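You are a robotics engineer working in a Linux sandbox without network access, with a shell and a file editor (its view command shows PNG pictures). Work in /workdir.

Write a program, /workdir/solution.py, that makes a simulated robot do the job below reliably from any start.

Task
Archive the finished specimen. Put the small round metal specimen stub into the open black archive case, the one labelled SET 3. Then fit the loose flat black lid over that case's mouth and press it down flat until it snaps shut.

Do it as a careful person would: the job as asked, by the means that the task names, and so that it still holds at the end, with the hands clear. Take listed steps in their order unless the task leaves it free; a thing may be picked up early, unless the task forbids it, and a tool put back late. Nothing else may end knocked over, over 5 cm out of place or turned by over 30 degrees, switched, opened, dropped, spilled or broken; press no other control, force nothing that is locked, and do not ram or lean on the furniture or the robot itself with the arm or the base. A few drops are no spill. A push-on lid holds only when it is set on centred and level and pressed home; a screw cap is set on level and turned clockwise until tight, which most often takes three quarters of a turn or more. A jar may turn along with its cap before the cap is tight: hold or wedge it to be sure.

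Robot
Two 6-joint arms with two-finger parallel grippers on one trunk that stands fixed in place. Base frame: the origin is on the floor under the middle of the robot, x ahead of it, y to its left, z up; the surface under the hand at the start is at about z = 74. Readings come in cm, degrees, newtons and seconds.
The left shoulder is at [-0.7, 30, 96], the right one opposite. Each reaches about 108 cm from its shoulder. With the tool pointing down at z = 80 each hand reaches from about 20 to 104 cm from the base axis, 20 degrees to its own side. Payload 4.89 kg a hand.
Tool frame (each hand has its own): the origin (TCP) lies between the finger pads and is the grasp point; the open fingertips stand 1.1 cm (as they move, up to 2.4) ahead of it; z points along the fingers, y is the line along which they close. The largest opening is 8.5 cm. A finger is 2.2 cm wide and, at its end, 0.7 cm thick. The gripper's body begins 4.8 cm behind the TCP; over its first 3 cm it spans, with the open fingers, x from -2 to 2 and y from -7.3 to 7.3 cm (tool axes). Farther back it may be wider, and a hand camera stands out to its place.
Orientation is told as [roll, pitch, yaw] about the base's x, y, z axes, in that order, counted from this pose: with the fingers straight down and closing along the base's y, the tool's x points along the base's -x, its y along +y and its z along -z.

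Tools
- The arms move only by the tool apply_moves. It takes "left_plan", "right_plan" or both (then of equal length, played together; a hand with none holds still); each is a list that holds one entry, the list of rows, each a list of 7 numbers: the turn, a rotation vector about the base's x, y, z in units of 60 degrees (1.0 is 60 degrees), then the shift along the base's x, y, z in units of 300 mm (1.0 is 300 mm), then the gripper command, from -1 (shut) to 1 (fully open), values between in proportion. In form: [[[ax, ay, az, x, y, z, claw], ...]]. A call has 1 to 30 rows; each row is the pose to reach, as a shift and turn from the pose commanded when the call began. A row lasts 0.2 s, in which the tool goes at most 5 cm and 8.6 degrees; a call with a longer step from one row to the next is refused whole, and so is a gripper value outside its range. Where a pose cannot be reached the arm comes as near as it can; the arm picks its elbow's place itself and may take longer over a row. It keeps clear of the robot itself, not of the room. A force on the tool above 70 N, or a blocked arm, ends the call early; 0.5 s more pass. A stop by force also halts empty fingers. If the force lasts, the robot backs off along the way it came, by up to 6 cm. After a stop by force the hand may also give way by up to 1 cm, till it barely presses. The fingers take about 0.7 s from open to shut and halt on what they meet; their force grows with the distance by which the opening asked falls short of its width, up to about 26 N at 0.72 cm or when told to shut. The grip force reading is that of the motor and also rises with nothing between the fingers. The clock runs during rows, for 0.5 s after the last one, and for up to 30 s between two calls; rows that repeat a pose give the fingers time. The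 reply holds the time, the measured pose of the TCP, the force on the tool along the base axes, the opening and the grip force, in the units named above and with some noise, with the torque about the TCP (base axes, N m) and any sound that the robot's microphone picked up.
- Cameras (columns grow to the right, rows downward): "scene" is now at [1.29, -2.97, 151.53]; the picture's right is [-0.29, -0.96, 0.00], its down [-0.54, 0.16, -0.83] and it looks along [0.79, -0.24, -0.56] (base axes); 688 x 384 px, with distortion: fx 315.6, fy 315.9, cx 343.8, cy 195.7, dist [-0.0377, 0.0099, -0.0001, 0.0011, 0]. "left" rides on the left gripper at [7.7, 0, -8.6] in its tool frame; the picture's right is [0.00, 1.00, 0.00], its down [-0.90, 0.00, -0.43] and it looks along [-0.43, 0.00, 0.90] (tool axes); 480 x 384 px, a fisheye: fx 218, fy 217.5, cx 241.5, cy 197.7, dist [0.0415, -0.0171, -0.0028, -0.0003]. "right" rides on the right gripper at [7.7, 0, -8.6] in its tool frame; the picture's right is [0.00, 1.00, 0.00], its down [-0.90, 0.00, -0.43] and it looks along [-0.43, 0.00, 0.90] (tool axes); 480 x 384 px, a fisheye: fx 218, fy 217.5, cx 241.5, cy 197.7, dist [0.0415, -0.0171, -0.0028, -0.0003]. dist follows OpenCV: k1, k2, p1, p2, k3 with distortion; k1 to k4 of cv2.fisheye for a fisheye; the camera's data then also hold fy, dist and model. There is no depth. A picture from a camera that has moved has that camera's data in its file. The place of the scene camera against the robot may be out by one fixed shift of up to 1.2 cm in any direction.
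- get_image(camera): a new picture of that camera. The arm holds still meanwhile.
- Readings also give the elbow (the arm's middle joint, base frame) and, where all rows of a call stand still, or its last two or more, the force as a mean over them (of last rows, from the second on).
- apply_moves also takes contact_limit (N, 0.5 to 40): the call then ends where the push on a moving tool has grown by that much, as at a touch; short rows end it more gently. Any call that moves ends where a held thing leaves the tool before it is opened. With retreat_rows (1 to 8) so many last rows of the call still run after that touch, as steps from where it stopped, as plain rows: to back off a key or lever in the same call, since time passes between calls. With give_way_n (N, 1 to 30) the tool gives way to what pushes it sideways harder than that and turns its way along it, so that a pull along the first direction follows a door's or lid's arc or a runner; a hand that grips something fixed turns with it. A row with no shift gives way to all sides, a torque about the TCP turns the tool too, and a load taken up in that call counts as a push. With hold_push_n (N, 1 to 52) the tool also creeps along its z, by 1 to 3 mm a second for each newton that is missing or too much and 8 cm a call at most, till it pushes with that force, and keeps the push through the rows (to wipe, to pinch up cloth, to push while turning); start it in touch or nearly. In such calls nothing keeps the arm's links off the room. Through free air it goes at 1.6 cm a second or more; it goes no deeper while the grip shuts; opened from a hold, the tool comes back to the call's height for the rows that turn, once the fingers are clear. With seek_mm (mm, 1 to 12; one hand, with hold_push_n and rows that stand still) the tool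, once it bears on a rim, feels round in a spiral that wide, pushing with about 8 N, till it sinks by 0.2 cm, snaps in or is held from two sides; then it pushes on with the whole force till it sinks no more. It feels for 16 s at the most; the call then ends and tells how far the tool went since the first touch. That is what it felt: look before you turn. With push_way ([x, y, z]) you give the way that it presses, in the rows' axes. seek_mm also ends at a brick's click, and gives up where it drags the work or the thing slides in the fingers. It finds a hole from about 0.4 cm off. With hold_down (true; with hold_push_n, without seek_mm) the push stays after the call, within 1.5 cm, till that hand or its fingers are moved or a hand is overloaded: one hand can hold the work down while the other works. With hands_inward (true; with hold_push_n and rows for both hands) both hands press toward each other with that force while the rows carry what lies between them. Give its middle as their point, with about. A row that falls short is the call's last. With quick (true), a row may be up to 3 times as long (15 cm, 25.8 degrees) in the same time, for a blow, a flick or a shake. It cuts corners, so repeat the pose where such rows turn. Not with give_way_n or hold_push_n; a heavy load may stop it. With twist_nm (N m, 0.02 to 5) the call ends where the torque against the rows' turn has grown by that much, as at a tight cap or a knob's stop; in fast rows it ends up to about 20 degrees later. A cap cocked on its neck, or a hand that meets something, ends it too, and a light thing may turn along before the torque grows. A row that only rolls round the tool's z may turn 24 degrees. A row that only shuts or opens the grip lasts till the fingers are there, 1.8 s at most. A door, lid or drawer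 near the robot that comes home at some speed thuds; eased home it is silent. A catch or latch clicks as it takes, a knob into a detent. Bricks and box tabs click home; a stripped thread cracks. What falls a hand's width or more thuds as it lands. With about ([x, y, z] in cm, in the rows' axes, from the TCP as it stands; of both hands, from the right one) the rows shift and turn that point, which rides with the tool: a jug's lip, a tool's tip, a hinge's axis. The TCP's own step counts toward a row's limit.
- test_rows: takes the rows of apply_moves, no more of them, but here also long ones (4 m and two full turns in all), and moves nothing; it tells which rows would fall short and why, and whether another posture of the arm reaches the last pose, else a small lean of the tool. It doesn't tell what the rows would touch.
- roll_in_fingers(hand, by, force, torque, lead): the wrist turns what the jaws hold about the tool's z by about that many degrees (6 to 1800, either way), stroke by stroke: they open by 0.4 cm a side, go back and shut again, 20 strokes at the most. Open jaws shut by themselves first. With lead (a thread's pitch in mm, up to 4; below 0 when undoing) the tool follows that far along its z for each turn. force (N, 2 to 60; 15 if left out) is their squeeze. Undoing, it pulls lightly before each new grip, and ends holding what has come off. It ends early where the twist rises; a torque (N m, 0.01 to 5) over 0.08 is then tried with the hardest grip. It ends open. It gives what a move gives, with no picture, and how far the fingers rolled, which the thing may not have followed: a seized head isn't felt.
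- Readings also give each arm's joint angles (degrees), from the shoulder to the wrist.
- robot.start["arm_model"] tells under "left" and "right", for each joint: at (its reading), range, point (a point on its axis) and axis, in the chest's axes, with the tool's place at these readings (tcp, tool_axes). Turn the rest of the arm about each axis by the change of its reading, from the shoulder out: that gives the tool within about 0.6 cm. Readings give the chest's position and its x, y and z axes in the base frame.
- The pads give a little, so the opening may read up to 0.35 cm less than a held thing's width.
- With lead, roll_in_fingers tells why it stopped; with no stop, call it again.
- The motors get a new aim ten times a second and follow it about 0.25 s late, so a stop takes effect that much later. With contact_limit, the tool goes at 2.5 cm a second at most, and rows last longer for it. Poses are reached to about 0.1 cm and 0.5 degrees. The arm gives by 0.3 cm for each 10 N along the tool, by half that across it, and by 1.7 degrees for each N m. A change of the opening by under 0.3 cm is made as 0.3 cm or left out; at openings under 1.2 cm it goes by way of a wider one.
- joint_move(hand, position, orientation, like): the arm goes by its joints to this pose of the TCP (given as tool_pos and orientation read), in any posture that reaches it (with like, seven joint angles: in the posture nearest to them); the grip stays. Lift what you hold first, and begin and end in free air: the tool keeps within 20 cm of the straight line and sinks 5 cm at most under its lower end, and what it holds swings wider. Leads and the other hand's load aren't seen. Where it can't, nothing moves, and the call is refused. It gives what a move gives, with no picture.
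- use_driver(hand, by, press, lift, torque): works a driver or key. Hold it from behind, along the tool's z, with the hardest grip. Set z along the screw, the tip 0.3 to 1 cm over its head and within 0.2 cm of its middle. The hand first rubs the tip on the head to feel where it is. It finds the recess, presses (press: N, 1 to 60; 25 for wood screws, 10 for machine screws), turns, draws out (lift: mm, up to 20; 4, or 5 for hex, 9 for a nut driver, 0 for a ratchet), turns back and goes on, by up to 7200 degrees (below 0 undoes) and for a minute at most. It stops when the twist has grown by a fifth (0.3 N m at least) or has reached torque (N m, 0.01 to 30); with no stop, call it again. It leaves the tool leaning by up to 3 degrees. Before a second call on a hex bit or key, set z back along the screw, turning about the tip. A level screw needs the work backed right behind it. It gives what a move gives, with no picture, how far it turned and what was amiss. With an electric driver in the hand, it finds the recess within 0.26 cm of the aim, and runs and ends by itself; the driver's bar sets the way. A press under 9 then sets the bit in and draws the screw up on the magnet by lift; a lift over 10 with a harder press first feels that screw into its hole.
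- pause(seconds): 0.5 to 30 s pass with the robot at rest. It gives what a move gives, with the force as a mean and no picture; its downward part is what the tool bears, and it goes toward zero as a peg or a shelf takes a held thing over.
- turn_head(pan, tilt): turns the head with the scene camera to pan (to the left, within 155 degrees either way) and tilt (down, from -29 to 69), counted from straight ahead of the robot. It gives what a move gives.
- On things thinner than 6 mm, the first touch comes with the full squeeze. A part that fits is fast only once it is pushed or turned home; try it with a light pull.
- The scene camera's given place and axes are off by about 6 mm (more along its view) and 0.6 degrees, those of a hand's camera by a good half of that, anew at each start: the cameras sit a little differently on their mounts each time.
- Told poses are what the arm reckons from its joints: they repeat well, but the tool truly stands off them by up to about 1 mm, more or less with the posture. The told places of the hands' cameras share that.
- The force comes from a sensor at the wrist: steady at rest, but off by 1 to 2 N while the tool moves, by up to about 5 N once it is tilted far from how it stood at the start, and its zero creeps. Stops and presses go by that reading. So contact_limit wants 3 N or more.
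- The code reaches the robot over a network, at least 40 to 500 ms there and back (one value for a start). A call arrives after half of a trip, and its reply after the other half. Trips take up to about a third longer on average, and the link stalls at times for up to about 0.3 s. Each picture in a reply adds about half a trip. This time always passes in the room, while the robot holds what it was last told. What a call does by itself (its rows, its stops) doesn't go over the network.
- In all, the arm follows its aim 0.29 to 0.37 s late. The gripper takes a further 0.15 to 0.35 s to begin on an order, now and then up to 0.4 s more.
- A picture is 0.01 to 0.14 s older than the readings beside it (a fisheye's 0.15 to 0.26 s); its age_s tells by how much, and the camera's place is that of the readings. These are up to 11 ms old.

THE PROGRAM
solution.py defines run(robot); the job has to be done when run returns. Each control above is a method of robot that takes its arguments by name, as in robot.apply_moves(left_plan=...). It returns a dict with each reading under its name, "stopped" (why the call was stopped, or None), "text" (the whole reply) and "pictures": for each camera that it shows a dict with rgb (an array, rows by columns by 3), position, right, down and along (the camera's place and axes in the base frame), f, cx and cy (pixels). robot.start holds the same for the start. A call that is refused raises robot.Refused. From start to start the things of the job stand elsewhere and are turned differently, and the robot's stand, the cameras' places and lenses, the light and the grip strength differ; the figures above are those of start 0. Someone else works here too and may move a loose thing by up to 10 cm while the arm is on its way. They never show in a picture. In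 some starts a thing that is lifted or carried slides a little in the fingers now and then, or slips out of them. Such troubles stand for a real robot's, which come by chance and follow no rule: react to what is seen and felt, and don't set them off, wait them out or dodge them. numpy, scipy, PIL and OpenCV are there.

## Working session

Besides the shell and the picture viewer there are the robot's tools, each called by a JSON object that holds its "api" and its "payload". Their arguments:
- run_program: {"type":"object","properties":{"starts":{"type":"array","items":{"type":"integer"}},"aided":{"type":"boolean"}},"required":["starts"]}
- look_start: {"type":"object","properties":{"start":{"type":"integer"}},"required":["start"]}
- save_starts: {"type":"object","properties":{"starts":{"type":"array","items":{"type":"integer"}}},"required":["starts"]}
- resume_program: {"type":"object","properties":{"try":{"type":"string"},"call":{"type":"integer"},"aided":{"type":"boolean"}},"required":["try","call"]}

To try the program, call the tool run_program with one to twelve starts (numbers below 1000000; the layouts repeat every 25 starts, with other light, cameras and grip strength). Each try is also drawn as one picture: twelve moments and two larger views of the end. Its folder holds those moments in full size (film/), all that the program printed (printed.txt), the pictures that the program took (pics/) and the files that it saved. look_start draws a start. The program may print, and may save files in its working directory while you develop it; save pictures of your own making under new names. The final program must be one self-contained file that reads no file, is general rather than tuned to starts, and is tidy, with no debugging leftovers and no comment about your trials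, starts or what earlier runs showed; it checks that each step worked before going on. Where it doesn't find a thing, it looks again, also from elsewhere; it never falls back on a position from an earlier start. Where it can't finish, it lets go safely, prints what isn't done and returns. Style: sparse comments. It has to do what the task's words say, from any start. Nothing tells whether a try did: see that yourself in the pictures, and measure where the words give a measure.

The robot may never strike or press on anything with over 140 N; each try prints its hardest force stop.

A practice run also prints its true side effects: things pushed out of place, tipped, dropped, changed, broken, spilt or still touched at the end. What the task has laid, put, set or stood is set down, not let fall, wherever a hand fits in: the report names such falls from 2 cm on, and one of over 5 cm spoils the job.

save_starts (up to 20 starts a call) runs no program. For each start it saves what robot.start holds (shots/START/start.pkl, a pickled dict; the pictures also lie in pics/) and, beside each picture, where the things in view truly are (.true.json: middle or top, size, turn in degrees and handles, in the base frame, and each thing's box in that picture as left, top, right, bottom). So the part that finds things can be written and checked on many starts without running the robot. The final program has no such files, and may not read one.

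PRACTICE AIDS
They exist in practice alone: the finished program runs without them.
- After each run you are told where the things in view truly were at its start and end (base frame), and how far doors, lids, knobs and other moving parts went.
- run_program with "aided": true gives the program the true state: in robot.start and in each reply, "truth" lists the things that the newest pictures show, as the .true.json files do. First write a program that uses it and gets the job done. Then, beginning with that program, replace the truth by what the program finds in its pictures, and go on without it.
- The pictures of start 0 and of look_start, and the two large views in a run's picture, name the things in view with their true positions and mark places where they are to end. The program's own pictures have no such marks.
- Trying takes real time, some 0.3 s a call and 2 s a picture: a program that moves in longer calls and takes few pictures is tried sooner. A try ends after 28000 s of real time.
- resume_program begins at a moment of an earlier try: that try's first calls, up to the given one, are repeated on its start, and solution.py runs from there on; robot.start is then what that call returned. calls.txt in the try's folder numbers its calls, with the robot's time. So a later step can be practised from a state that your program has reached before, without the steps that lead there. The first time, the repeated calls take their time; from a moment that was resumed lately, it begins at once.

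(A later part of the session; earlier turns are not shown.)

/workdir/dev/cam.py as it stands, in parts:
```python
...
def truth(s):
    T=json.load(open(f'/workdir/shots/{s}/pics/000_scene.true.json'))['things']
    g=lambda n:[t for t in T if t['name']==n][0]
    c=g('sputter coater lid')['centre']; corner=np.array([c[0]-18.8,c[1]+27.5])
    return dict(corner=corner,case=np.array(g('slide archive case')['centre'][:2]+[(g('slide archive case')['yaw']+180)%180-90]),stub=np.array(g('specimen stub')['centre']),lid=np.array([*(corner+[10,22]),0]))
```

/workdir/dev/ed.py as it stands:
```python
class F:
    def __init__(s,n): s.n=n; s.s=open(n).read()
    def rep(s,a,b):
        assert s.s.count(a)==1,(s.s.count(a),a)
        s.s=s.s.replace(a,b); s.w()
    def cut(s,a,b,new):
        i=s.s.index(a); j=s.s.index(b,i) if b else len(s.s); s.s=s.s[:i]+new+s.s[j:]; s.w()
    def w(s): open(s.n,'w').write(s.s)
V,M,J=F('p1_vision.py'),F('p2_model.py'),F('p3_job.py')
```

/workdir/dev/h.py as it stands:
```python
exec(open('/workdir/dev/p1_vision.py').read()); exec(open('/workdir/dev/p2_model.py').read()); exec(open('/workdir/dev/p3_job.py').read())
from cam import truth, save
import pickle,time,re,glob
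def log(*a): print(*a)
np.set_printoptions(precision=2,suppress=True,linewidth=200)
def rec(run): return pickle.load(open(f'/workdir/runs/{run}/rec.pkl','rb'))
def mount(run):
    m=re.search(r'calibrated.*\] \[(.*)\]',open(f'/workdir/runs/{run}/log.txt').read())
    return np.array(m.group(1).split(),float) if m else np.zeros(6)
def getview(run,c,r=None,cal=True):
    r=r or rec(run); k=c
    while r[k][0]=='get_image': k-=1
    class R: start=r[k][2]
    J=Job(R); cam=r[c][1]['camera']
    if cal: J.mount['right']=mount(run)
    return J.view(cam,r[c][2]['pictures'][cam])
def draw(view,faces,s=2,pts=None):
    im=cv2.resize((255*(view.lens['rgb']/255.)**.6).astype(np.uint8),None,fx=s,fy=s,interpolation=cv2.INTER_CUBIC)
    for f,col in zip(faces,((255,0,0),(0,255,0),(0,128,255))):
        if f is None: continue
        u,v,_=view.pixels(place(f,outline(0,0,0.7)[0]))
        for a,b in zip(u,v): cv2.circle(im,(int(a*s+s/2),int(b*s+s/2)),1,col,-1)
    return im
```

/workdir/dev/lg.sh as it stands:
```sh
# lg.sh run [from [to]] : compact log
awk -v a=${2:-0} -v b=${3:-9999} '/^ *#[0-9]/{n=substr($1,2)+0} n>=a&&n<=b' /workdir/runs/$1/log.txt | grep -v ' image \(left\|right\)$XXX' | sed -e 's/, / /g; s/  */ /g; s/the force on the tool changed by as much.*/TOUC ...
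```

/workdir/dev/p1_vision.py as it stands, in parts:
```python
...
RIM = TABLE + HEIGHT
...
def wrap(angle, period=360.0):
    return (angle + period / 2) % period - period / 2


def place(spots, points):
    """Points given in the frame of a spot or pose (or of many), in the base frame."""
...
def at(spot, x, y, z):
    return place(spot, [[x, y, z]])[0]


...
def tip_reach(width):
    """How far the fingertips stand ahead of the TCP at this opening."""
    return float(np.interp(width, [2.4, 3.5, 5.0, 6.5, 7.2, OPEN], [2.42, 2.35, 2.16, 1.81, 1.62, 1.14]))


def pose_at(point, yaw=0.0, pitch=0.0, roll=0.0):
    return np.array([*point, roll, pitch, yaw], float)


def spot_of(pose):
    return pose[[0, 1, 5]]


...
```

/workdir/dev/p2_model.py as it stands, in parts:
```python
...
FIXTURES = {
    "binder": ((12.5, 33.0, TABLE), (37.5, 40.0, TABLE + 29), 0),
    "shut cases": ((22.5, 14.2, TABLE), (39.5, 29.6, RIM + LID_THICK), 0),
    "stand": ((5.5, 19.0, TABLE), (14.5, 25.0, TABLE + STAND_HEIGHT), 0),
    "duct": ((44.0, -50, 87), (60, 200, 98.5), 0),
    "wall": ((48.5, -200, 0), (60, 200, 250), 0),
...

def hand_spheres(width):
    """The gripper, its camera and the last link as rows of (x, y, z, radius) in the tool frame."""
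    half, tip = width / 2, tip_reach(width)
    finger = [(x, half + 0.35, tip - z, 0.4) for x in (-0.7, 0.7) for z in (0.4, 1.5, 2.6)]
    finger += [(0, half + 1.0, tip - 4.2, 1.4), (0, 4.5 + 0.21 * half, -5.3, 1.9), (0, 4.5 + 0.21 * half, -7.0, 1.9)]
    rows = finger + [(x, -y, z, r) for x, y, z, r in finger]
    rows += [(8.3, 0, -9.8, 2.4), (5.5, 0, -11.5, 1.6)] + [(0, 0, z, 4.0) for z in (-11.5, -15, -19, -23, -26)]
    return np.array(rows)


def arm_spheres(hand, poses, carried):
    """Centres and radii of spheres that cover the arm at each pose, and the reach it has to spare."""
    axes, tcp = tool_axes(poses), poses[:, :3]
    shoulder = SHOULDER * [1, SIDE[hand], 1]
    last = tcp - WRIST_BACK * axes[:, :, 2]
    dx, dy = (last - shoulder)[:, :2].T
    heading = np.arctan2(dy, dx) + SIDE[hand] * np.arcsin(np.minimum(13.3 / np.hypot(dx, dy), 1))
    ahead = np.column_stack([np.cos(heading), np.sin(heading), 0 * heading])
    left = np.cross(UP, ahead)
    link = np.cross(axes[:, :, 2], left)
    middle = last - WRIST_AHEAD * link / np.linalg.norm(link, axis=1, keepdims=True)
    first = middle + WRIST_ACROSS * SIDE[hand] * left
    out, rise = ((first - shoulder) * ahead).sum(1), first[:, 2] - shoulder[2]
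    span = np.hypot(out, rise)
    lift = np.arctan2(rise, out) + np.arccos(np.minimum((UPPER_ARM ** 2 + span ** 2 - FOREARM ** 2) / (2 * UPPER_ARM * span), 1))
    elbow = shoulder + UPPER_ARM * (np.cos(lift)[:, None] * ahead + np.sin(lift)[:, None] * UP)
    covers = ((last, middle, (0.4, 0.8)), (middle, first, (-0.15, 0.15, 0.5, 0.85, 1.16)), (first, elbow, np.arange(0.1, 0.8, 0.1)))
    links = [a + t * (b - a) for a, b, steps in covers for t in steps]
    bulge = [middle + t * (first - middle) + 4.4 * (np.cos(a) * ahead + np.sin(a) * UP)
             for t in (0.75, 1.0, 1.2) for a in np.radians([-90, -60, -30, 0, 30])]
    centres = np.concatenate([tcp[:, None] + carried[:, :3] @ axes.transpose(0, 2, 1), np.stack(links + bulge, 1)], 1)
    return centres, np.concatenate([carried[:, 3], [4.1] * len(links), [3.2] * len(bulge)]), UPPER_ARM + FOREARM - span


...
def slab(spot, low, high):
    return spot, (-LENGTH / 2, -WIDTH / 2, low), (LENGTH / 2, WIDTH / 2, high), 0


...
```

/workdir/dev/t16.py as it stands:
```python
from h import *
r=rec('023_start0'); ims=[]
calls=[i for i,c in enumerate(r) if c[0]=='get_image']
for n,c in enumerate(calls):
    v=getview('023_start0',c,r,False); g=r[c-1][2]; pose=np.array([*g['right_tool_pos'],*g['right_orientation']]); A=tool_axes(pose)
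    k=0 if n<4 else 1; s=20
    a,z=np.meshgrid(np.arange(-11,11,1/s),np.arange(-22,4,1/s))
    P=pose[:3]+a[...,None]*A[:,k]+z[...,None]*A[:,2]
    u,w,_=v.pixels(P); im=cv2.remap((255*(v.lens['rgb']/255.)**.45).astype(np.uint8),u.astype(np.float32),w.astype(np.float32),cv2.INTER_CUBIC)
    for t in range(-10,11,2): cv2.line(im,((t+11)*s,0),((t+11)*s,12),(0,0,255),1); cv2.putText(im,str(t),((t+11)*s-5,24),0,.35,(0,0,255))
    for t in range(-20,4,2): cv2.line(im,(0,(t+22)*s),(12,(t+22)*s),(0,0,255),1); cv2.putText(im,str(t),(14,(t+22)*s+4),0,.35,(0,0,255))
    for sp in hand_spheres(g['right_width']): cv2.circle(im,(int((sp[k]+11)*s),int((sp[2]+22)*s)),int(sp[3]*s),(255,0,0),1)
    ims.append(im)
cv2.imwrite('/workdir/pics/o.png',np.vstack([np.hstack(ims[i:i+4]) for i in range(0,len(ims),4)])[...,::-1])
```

View /workdir/pics/o.png

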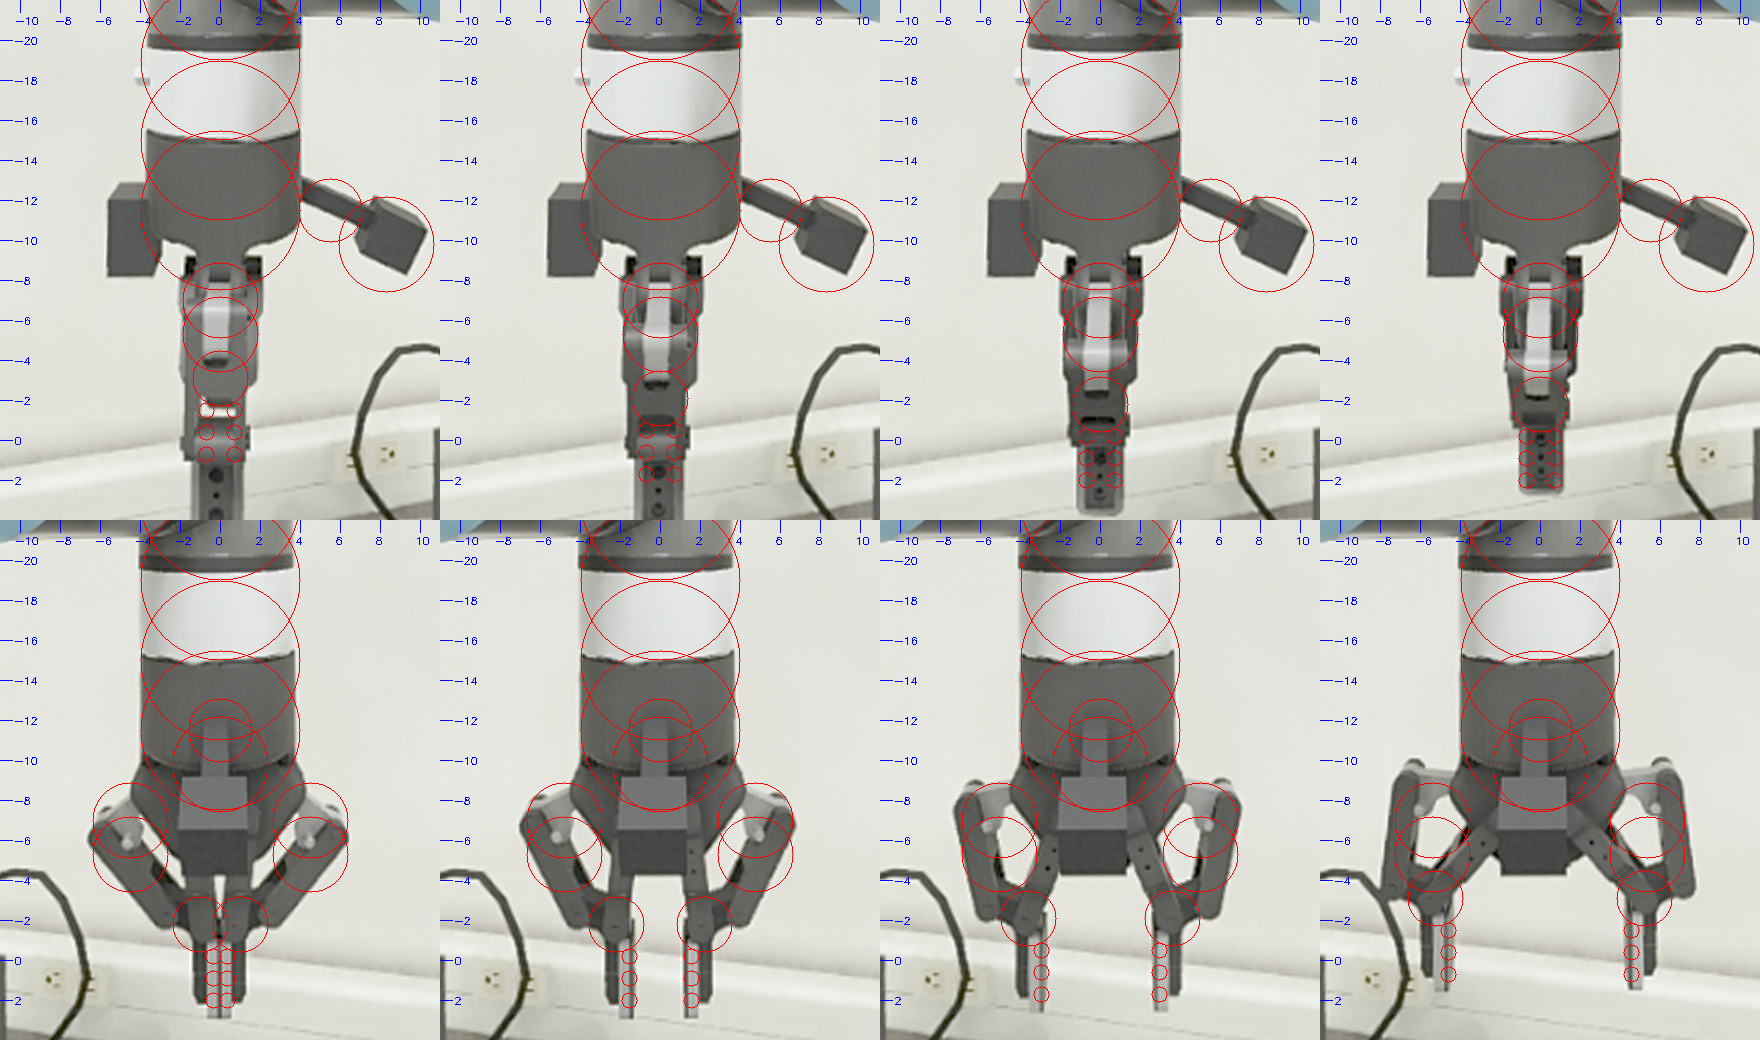

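```bash
cd /workdir/dev; python3 - <<'EOF'
from ed import *
M.cut('def hand_spheres','def arm_spheres','''def hand_spheres(width):
    """The gripper, its camera and the last link as rows of (x, y, z, radius) in the tool frame."""
    half, tip = width / 2, tip_reach(width)
    side = [(x, half + 0.35, tip - 0.4, 0.4) for x in (-0.7, 0.7)]
    side += [(x, half + 0.7, tip - z, 0.7) for x in (-0.45, 0.45) for z in (1.4, 2.6)]
    side += [(0, half + 1.0, tip - 4.2, 1.4), (0, 2.0, -6.5, 2.1), (-4.3, 1.1, -9.8, 1.5), (-4.3, 1.1, -11.5, 1.5)]
    side += list(np.linspace((0, half + 2.2, tip - 5.2, 1.5), (0, 5.0 + 0.2 * half, -6.3 - 0.6 * half, 1.6), 4))
    rows = side + [(x, -y, z, r) for x, y, z, r in side]
    rows += [(8.4, 0, -10.1, 2.4), (5.5, 0, -11.5, 1.6)] + [(0, 0, z, 4.0) for z in (-11.5, -14, -16.5, -19, -23, -26)]
    return np.array(rows)


''')
EOF
python3 t16.py; cat cam.py | head -40; ls ../shots | tr '\n' ' '; cat t9.py | head -40
```

```text
import numpy as np, cv2, pickle, json
def project(pic, P):
    d = np.asarray(P, float) - pic['position']
    x, y, z = d @ pic['right'], d @ pic['down'], d @ pic['along']
    k = pic['dist']
    if pic['model'] == 'fisheye':
        r = np.hypot(x, y) + 1e-9
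        t = np.arctan2(r, z); t2 = t*t
        s = t*(1+t2*(k[0]+t2*(k[1]+t2*(k[2]+t2*k[3]))))/r
        u, v = x*s, y*s
    else:
        x, y = x/z, y/z; r2 = x*x+y*y
        s = 1+r2*(k[0]+r2*(k[1]+r2*k[4]))
        u = x*s+2*k[2]*x*y+k[3]*(r2+2*x*x); v = y*s+k[2]*(r2+2*y*y)+2*k[3]*x*y
    return np.stack([pic['f']*u+pic['cx'], pic['fy']*v+pic['cy']], -1)
def ray(pic, uv):
    uv=np.asarray(uv,float).reshape(-1,1,2)
    K=np.array([[pic['f'],0,pic['cx']],[0,pic['fy'],pic['cy']],[0,0,1]])
    if pic['model']=='fisheye': n=cv2.fisheye.undistortPoints(uv,K,np.array(pic['dist'],float))
    else: n=cv2.undistortPoints(uv,K,np.array(pic['dist'],float))
    n=n.reshape(-1,2)
    d=n[:,:1]*pic['right']+n[:,1:]*pic['down']+pic['along']
    return d/np.linalg.norm(d,axis=1,keepdims=True)
def tri(obs):
    A=np.zeros((3,3));b=np.zeros(3)
    for pic,uv in obs:
        d=ray(pic,uv)[0];M=np.eye(3)-np.outer(d,d);A+=M;b+=M@pic['position']
    return np.linalg.solve(A,b)
def ortho(pic,z,x0,x1,y0,y1,s=6,grid=True):
    xs=np.arange(x1,x0,-1/s); ys=np.arange(y1,y0,-1/s)
    X,Y=np.meshgrid(xs,ys,indexing='ij')
    uv=project(pic,np.stack([X,Y,np.full_like(X,z)],-1)).astype(np.float32)
    im=cv2.remap(pic['rgb'],uv[...,0],uv[...,1],cv2.INTER_CUBIC)
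    if grid:
        for x in range(int(np.ceil(x0/10))*10,int(x1),10):
            r=min(int((x1-x)*s),len(im)-1); im[r,::4]=(255,0,0); cv2.putText(im,str(x),(0,r),0,.4,(255,0,0))
        for y in range(int(np.ceil(y0/10))*10,int(y1),10):
            c=min(int((y1-y)*s),im.shape[1]-1); im[::4,c]=(255,0,0); cv2.putText(im,str(y),(c,10),0,.4,(255,0,0))
    return im
def start(s): return pickle.load(open(f'/workdir/shots/{s}/start.pkl','rb'))
0 1 10 11 12 13 14 15 16 17 18 19 2 20 21 22 23 24 25 26 27 28 29 3 30 31 32 33 34 35 36 37 38 39 4 40 41 42 43 44 45 46 47 48 49 5 50 51 52 53 54 55 56 57 58 59 6 60 61 62 63 64 7 8 9 exec(open('h.py').read())
# dataset of stub pictures
D=[]
for run in ('020_start9','020_start12'):
    r=rec(run)
    for c,(n,kw,g) in enumerate(r):
        if n=='get_image' and kw['camera']=='left':
            T=g['truth']; t=[t for t in T if t['name']=='specimen stub']
            if t: D.append((run,c,getview(run,c,r),t[0]))
ims=[]
for run,c,v,t in D:
    u,w,_=v.pixels(np.array(t['centre'])); d=np.linalg.norm(v.eye-t['centre']); s=int(218/d*4.5)
    im=cv2.getRectSubPix(v.lens['rgb'],(2*s,2*s),(float(u),float(w))); im=cv2.resize(im,(150,150),interpolation=cv2.INTER_CUBIC)
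    cv2.putText(im,f"{c} t{t['tilt']:.0f} y{t['yaw']:.0f}",(2,12),0,.4,(255,0,0)); ims.append(im)
while len(ims)%12: ims.append(0*ims[0])
save('o.png',np.vstack([np.hstack(ims[i:i+12]) for i in range(0,len(ims),12)]))
```

View /workdir/pics/o.png

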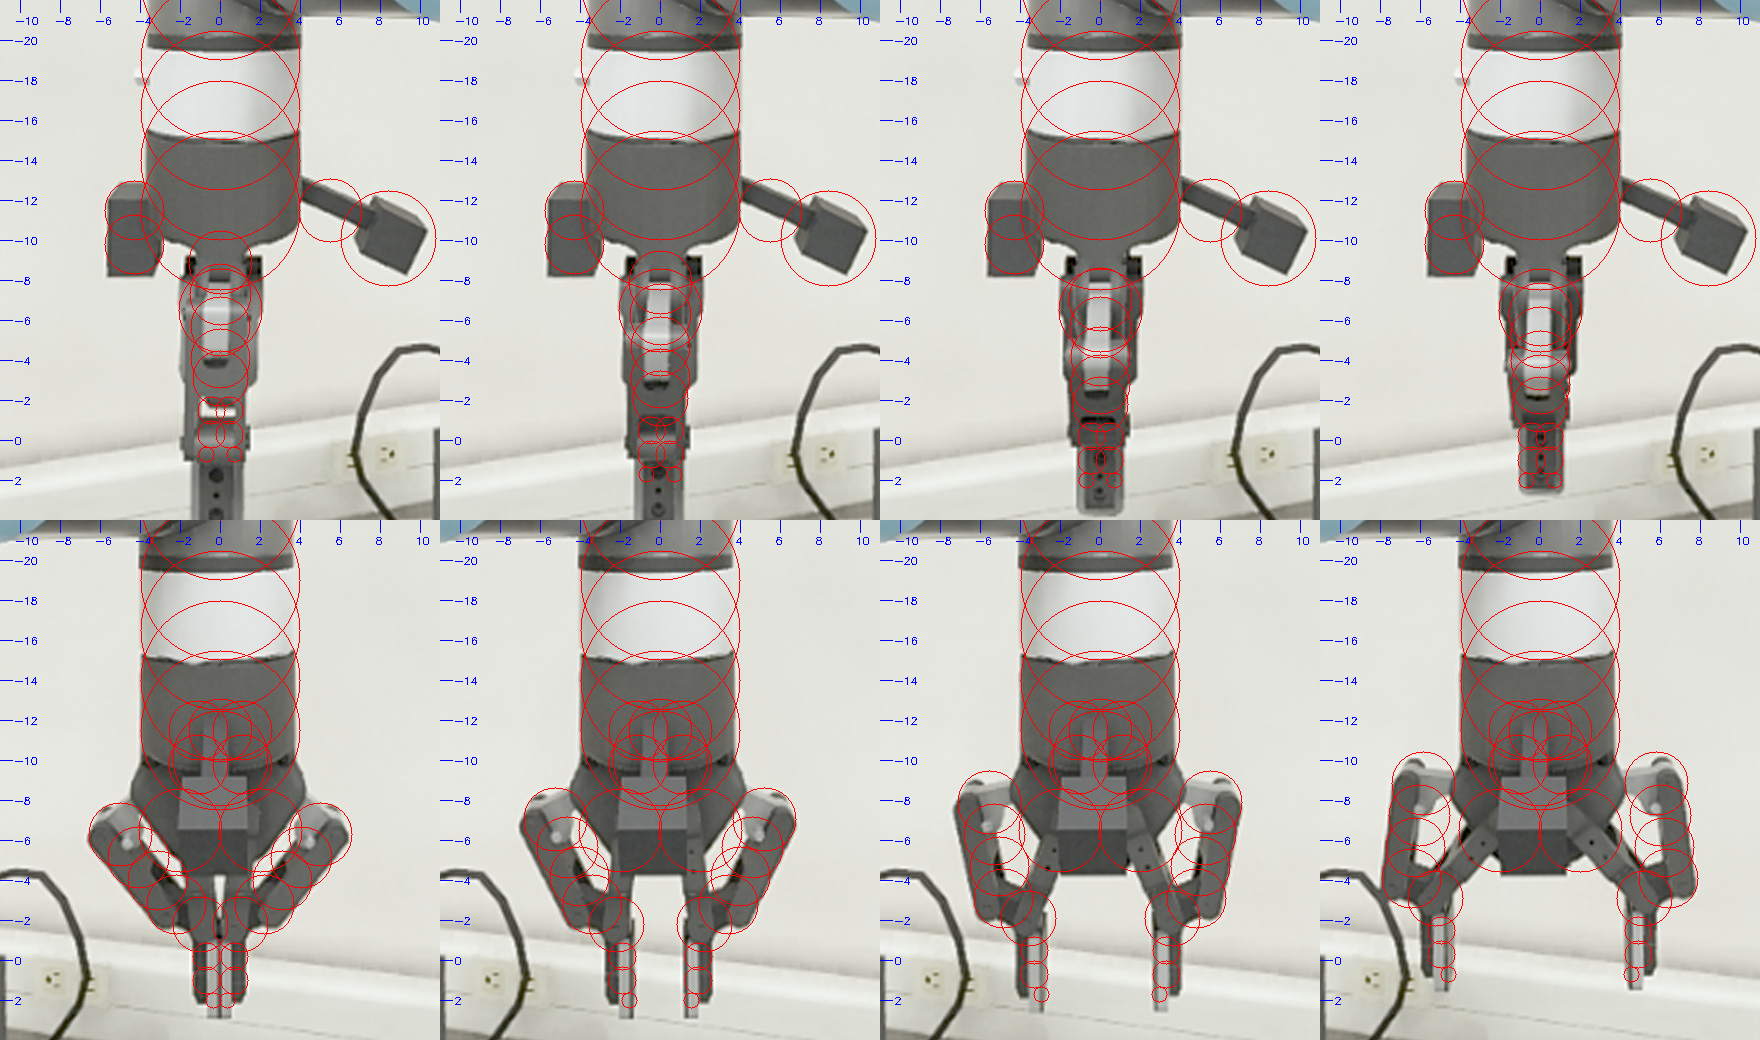

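```bash
cd /workdir/dev; sed -n 40,60p cam.py; ls ../shots/0 ../shots/0/pics; cat > lay.py <<'EOF'
from h import *
import json
def layout(s):
    T={}
    for f in glob.glob(f'/workdir/shots/{s}/pics/*.true.json'):
        d=json.load(open(f)); d=d['things'] if isinstance(d,dict) else d
        for t in d: T[(t['name'],tuple(np.round(t['centre'],0)))]=t
    return list(T.values())
def parts(s):
    T=layout(s); sw=[t for t in T if 'power switch' in t['name']]; b=[t for t in T if 'binder' in t['name']][0]['centre']
    bench=np.array([b[0]-25,b[1]-36.5,0.]); case=stub=None
    for t in T:
        p=np.array(t['centre']); l=p-bench
        if t['name']=='slide archive case' and not(abs(l[0]-31)<.1 and l[1]>17): case=pose_at((*p[:2],RIM),wrap(t['yaw']+90,180))
        if t['name']=='specimen stub': stub=p
    return bench,case,stub
if __name__=='__main__':
    out={}
    for s in range(25):
        P=[parts(k) for k in (s,s+25,s+50) if k<65]; bench=P[0][0]
        case=next((p[1] for p in P if p[1] is not None),None); stub=next((p[2] for p in P if p[2] is not None),None)
        out[s]=bench,case,stub
        print(s,bench[:2],'case',None if case is None else np.array([*(case[:2]-bench[:2]),case[5]]),'stub',None if stub is None else stub[:2]-bench[:2])
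    pickle.dump(out,open('layouts.pkl','wb'))
EOF
python3 lay.py
```

```text
def start(s): return pickle.load(open(f'/workdir/shots/{s}/start.pkl','rb'))
def loadpic(path):
    j=json.load(open(path.replace('.png','.json')))
    for k in ('position','right','down','along','dist'): j[k]=np.array(j[k],float)
    j['rgb']=cv2.imread(path)[...,::-1].copy(); return j
def save(n,im): cv2.imwrite('/workdir/pics/'+n,np.ascontiguousarray(im[...,::-1]))
def truth(s):
    T=json.load(open(f'/workdir/shots/{s}/pics/000_scene.true.json'))['things']
    g=lambda n:[t for t in T if t['name']==n][0]
    c=g('sputter coater lid')['centre']; corner=np.array([c[0]-18.8,c[1]+27.5])
    return dict(corner=corner,case=np.array(g('slide archive case')['centre'][:2]+[(g('slide archive case')['yaw']+180)%180-90]),stub=np.array(g('specimen stub')['centre']),lid=np.array([*(corner+[10,22]),0]))
../shots/0:
pics
start.pkl

../shots/0/pics:
000_left.json
000_left.png
000_left.true.json
000_right.json
000_right.png
000_right.true.json
000_scene.json
000_scene.png
000_scene.true.jsonTraceback (most recent call last):
  File "/workdir/dev/lay.py", line 20, in <module>
    P=[parts(k) for k in (s,s+25,s+50) if k<65]; bench=P[0][0]
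       ~~~~~^^^
  File "/workdir/dev/lay.py", line 10, in parts
    T=layout(s); sw=[t for t in T if 'power switch' in t['name']]; b=[t for t in T if 'binder' in t['name']][0]['centre']
                                                                     ~~~~~~~~~~~~~~~~~~~~~~~~~~~~~~~~~~~~~~~^^^
IndexError: list index out of range
```

```bash
cd /workdir/dev; cat > lay.py <<'EOF'
from h import *
out={}
for s in range(25):
    T=None
    for k in (s,s+25,s+50):
        try: T=truth(k); break
        except Exception as e: pass
    bench=np.array([*T['corner'].round(),0.]); case=pose_at((*T['case'][:2],RIM),T['case'][2]); stub=T['stub']
    out[s]=bench,case,stub
    print(s,bench[:2],'case',np.array([*(case[:2]-bench[:2]),case[5]]),'stub',stub[:2]-bench[:2])
pickle.dump(out,open('layouts.pkl','wb'))
im=np.full((5*330,5*380,3),255,np.uint8)
for s,(bench,case,stub) in out.items():
    o=np.array([(s%5)*380+300,(s//5)*330+260])
    def px(p): p=np.atleast_2d(p)[:,:2]-bench[:2]; return (o+np.column_stack([-p[:,1],-p[:,0]])*4).astype(np.int32)
    def box(spot,lo,hi,c): cv2.polylines(im,[px(place(spot,[(lo[0],lo[1],0),(hi[0],lo[1],0),(hi[0],hi[1],0),(lo[0],hi[1],0)]))],True,c)
    box(bench,(0,0),(45,73),(150,150,150))
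    for n in ('binder','shut cases','stand','cable'): box(bench,*FIXTURES[n][:2],(0,0,0))
    box(*slab(spot_of(case),0,1)[:3],(0,0,255)); box(*slab(np.array([*at(bench,10,22,0)[:2],0]),0,1)[:3],(255,0,0))
    cv2.circle(im,tuple(px(stub)[0].tolist()),5,(0,128,0)); cv2.putText(im,str(s),tuple((o+[-280,-190]).tolist()),0,.6,(0,0,0))
cv2.imwrite('/workdir/pics/o.png',im)
EOF
python3 lay.py
```

```text
0 [ 44. -27.] case [31.   9.6  0. ] stub [40.7 48.2]
1 [ 44. -32.] case [29.   5.7 -6. ] stub [32.8 44.2]
2 [ 54. -32.] case [23.8  6.9 -9. ] stub [41.6 65.3]
3 [ 49. -32.] case [10.1  5.1 33. ] stub [35.8 73.4]
4 [ 44. -27.] case [22.5  5.2 24. ] stub [34.7 59.9]
5 [ 49. -27.] case [33.4  2.9 -6. ] stub [18.7 44.4]
6 [ 54. -27.] case [31.   9.6  0. ] stub [35.7 67. ]
7 [ 49. -32.] case [ 18.2   5.  -29. ] stub [38.8 46.5]
8 [ 44. -37.] case [22.   3.1 11. ] stub [40.5 44.2]
9 [ 54. -32.] case [ 18.5   4.3 -22. ] stub [31.7 76.1]
10 [ 54. -37.] case [25.4  2.4 -2. ] stub [20.6 45.6]
11 [ 49. -27.] case [31.   9.6  0. ] stub [ 8.6 46.4]
12 [ 49. -37.] case [14.2  5.3 -5. ] stub [31.2 58.1]
13 [ 44. -32.] case [ 10.    6.8 -16. ] stub [42.3 70.3]
14 [ 54. -32.] case [24.8  4.8 -7. ] stub [28.8 65.1]
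15 [ 44. -37.] case [ 7.1  4.5 10. ] stub [37.9 70.1]
16 [ 44. -37.] case [ 10.5   8.8 -26. ] stub [30.5 59.2]
17 [ 44. -32.] case [21.6  7.5  2. ] stub [36.7 73. ]
18 [ 49. -27.] case [ 17.9   5.6 -29. ] stub [37.1 47. ]
19 [ 49. -37.] case [ 7.8  8.5 13. ] stub [40.3 51.5]
20 [ 49. -27.] case [ 9.4  7.3 40. ] stub [37.  68.6]
21 [ 44. -32.] case [19.1  4.7 -7. ] stub [31. 65.]
22 [ 49. -32.] case [31.   9.6  0. ] stub [10.8 45. ]
23 [ 54. -27.] case [14.2  6.2 73. ] stub [30.2 74.4]
24 [ 49. -32.] case [11.6  8.6 33. ] stub [33.2 75.7]
```

View /workdir/pics/o.png

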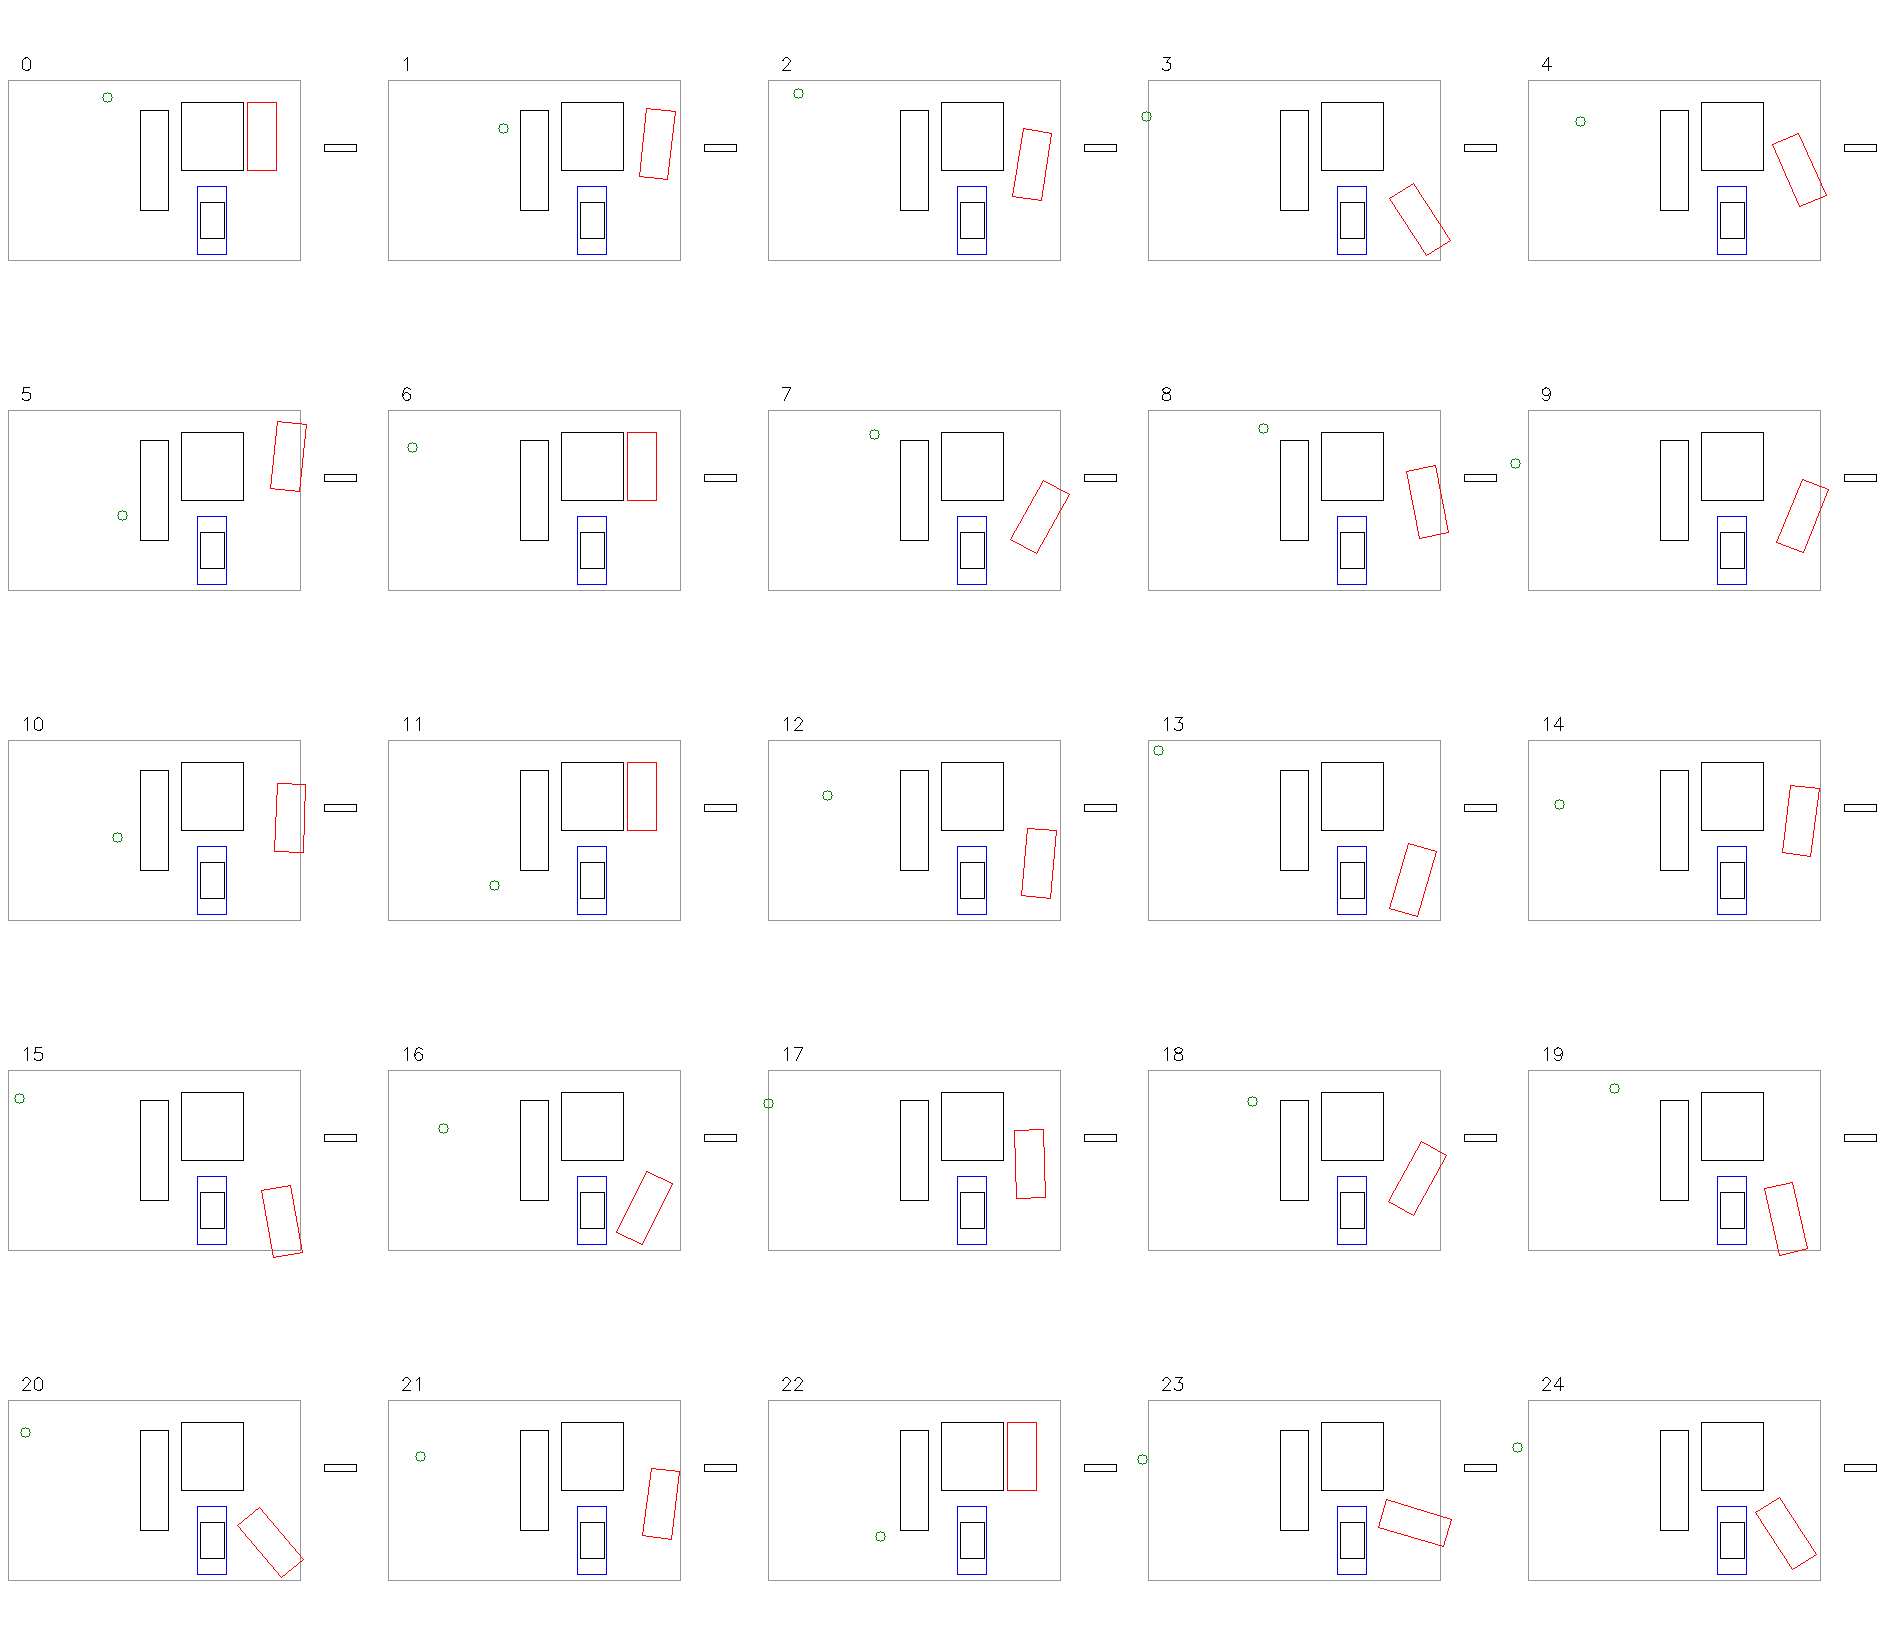

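```bash
cd /workdir/dev; bash lg.sh 022_start2 40 49 | cut -c1-150; bash lg.sh 019_start2 20 25 | cut -c1-150;  bash lg.sh 019_start2 49 58 | cut -c1-150; bash lg.sh 019_start4 55 59 | cut -c1-150; bash lg.sh 019_start4 69 73 | cut -c1-150;  bash lg.sh 019_start5 38 42 | cut -c1-150;  bash lg.sh 018_start5 22 26 | cut -c1-150
```

```text
 #40 t86.8 r [60.1 9.97 76.67] [-0.2 -0.2 0.0] w2.48 g41.3 F[0.7 -0.4 0.8] 
 #41 t88.2 r [60.15 9.97 78.8] [0.0 0.2 0.0] w2.48 g40.8 F[0.8 -0.5 -1.2] 
insertion [ 77.74 -25.11 85. 0. 0. 80.76]
 #42 t93.2 r [57.1 -10.06 99.81] [0.2 0.2 0.0] w2.43 g40.7 F[0.6 0.3 -0.6] 
 #43 t97.7 r [77.71 -25.12 99.93] [0.0 -0.1 80.9] w2.43 g41.2 F[-0.7 -0.2 0.0] 
 #44 image right
case check [ 77.75 -25.09 92.4 -0. -0. -9.38]
 #45 t101.2 r [77.73 -25.12 93.93] [0.0 -0.1 80.9] w2.43 g40.3 F[0.1 -1.0 -1.3] CL 
 #46 image right
case check [ 77.78 -25.09 92.4 -0. -0. -9.53]
 #47 t104.3 r [77.8 -25.14 89.08] [0.0 -0.1 80.9] w0.0 g31.7 F[0.4 -1.2 0.3] CL row 13  the held thing left the tool; the commanded pose is now the me
 #48 t105.9 pause r [77.79 -25.15 89.11] [0.0 -0.1 80.9] w0.0 g32.1 F[0.2 -1.1 -0.2] ['seconds'] 
LOST stub [23.72 6.98 87.11]
MISHAP the stub slipped out of the right hand
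 #49 t107.8 r [77.71 -25.12 99.84] [0.0 -0.1 80.9] w0.0 g32.3 F[0.3 -0.9 -1.0] 
 #20 t44.8 l [93.57 32.74 80.29] [0.2 -19.9 -0.1] w5.25 g0.0 F[0.0 -0.9 -0.9] 
 #21 t47.5 l [94.79 32.84 76.97] [-0.5 -20.1 0.1] w5.25 g0.0 F[0.0 -0.5 -0.8] CL 
 #22 t49.2 l [94.79 32.85 76.98] [-0.5 -20.1 0.2] w2.43 g40.3 F[-0.2 -0.7 -1.0] 
 #23 t50.6 l [94.83 32.71 78.94] [0.1 -20.3 0.0] w2.43 g40.4 F[-0.1 -0.3 -1.8] 
 #24 t53.8 l [72.35 21.61 78.92] [0.2 -20.1 -0.1] w0.0 g29.4 F[0.4 -0.7 -1.5] row 14  the held thing left the tool; the commanded pose is now the meas
 #25 t55.4 pause r [66.04 -26.07 115.93] [0.3 -0.4 -0.1] w8.51 g0.0 F[0.1 -0.6 -0.5] ['seconds'] 
MISHAP the stub slipped out of the left hand
 #49 t104.3 r [60.01 10.06 76.69] [0.2 0.4 0.4] w2.43 g40.9 F[0.4 -0.5 -0.2] 
 #50 t105.6 r [60.03 10.03 78.76] [0.0 -0.1 -0.1] w2.43 g40.8 F[0.3 -0.5 -1.2] 
insertion [ 77.72 -25.1 85. 0. 0. 80.85]
 #51 t110.8 r [57.04 -10.12 99.85] [0.0 -0.1 -0.1] w2.43 g40.4 F[-0.2 0.4 -0.9] 
 #52 t115.4 r [77.72 -25.09 99.88] [-0.1 -0.2 80.5] w2.43 g40.8 F[-0.3 -0.2 -1.3] 
 #53 image right
case check [ 77.74 -25.09 92.4 -0. -0. -9.21]
 #54 t119.0 r [77.74 -25.09 93.92] [-0.1 0.3 81.0] w2.43 g40.7 F[-0.7 -0.8 0.0] CL 
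 #55 image right
case check [ 77.76 -25.07 92.4 -0. 0. -9.43]
 #56 t122.3 r [77.68 -25.07 89.14] [0.4 -0.3 81.0] w0.0 g33.4 F[0.8 -0.7 1.1] CL row 13  the held thing left the tool; the commanded pose is now the m
 #57 t123.9 pause r [77.7 -25.08 89.13] [0.3 -0.1 81.0] w0.0 g32.3 F[0.2 -0.9 0.1] ['seconds'] 
MISHAP the stub slipped out of the right hand
 #58 t125.6 r [77.71 -25.09 99.9] [0.3 -0.2 81.0] w0.0 g33.1 F[0.4 0.0 -0.4] 
 #55 t128.1 r [54.06 -4.91 79.3] [-0.1 0.1 0.2] w7.21 g43.9 F[0.2 -0.1 0.8] 
 #56 t129.5 r [54.06 -4.9 82.19] [-0.1 0.1 0.2] w7.21 g43.8 F[0.0 0.1 -0.4] 
 #57 image right
in hand [ 0. 0. -1.14 0. 0. 0. ] None
 #58 t131.9 r [53.34 -5.03 93.17] [0.1 -0.4 16.6] w4.72 g2.1 F[0.4 0.3 -0.2] row 7  the held thing left the tool; the commanded pose is now the measur
 #59 t133.6 pause r [53.33 -5.03 93.19] [0.1 -0.4 16.7] w0.0 g36.3 F[0.0 0.2 0.5] ['seconds'] 
MISHAP the lid slipped out of the right hand
 #69 t151.4 r [53.63 -4.34 80.25] [-0.2 -0.1 9.2] w8.53 g0.0 F[0.3 0.1 -0.4] 
 #70 t153.3 r [53.59 -4.33 79.22] [-0.2 -0.1 9.7] w8.53 g0.1 F[0.3 0.0 0.4] CL 
 #71 t155.8 r [53.59 -4.32 79.25] [0.3 0.0 9.7] w7.21 g45.0 F[0.3 -0.1 0.4] 
 #72 t157.4 r [53.63 -4.25 82.23] [-0.2 0.2 9.2] w5.16 g1.9 F[-0.3 0.3 -0.2] row 3  the held thing left the tool; the commanded pose is now the measur
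 #73 t159.1 pause r [53.63 -4.26 82.24] [-0.2 0.2 9.2] w0.0 g35.6 F[-0.7 0.0 0.2] ['seconds'] 
MISHAP the lid slipped out of the right hand
 #38 t87.8 r [54.88 14.39 76.96] [0.4 -10.1 -0.1] w5.24 g0.1 F[-0.2 0.5 0.3] CL 
 #39 t89.6 r [54.87 14.38 76.94] [0.4 -10.0 -0.1] w2.44 g34.9 F[-0.1 -0.2 -0.4] 
 #40 t91.0 r [54.92 14.39 78.83] [-0.1 -10.1 0.0] w2.44 g34.5 F[-0.3 -0.1 -0.3] 
insertion [ 80.75 -24.56 91.98 12. -8. -96.11]
 #41 t94.1 r [55.93 8.12 85.61] [0.0 -10.1 0.1] w0.0 g27.8 F[0.3 0.2 -1.1] row 7  the held thing left the tool; the commanded pose is now the measured
 #42 t95.8 pause r [55.93 8.12 85.6] [-0.1 -10.1 0.0] w0.0 g28.3 F[-0.2 0.3 -0.7] ['seconds'] 
MISHAP the stub slipped out of the right hand
 #22 t51.2 l [67.69 18.37 76.85] [0.1 -9.9 -90.0] w5.24 g0.0 F[0.2 0.6 0.5] CL 
 #23 t53.0 l [67.68 18.37 76.87] [-0.1 -9.9 -90.0] w2.44 g34.6 F[0.0 0.4 0.7] 
 #24 t54.4 l [67.78 18.27 78.89] [-0.1 -10.0 -90.0] w2.44 g34.8 F[0.4 0.6 -0.7] 
 #25 t56.7 l [64.11 18.87 78.9] [0.1 -10.2 -60.0] w0.0 g26.9 F[0.2 0.5 -0.2] row 8  the held thing left the tool; the commanded pose is now the measur
 #26 t58.5 pause r [61.26 -21.17 115.95] [0.1 -0.4 0.0] w8.52 g0.1 F[-0.3 -0.2 0.1] ['seconds'] 
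MISHAP the stub slipped out of the left hand
```

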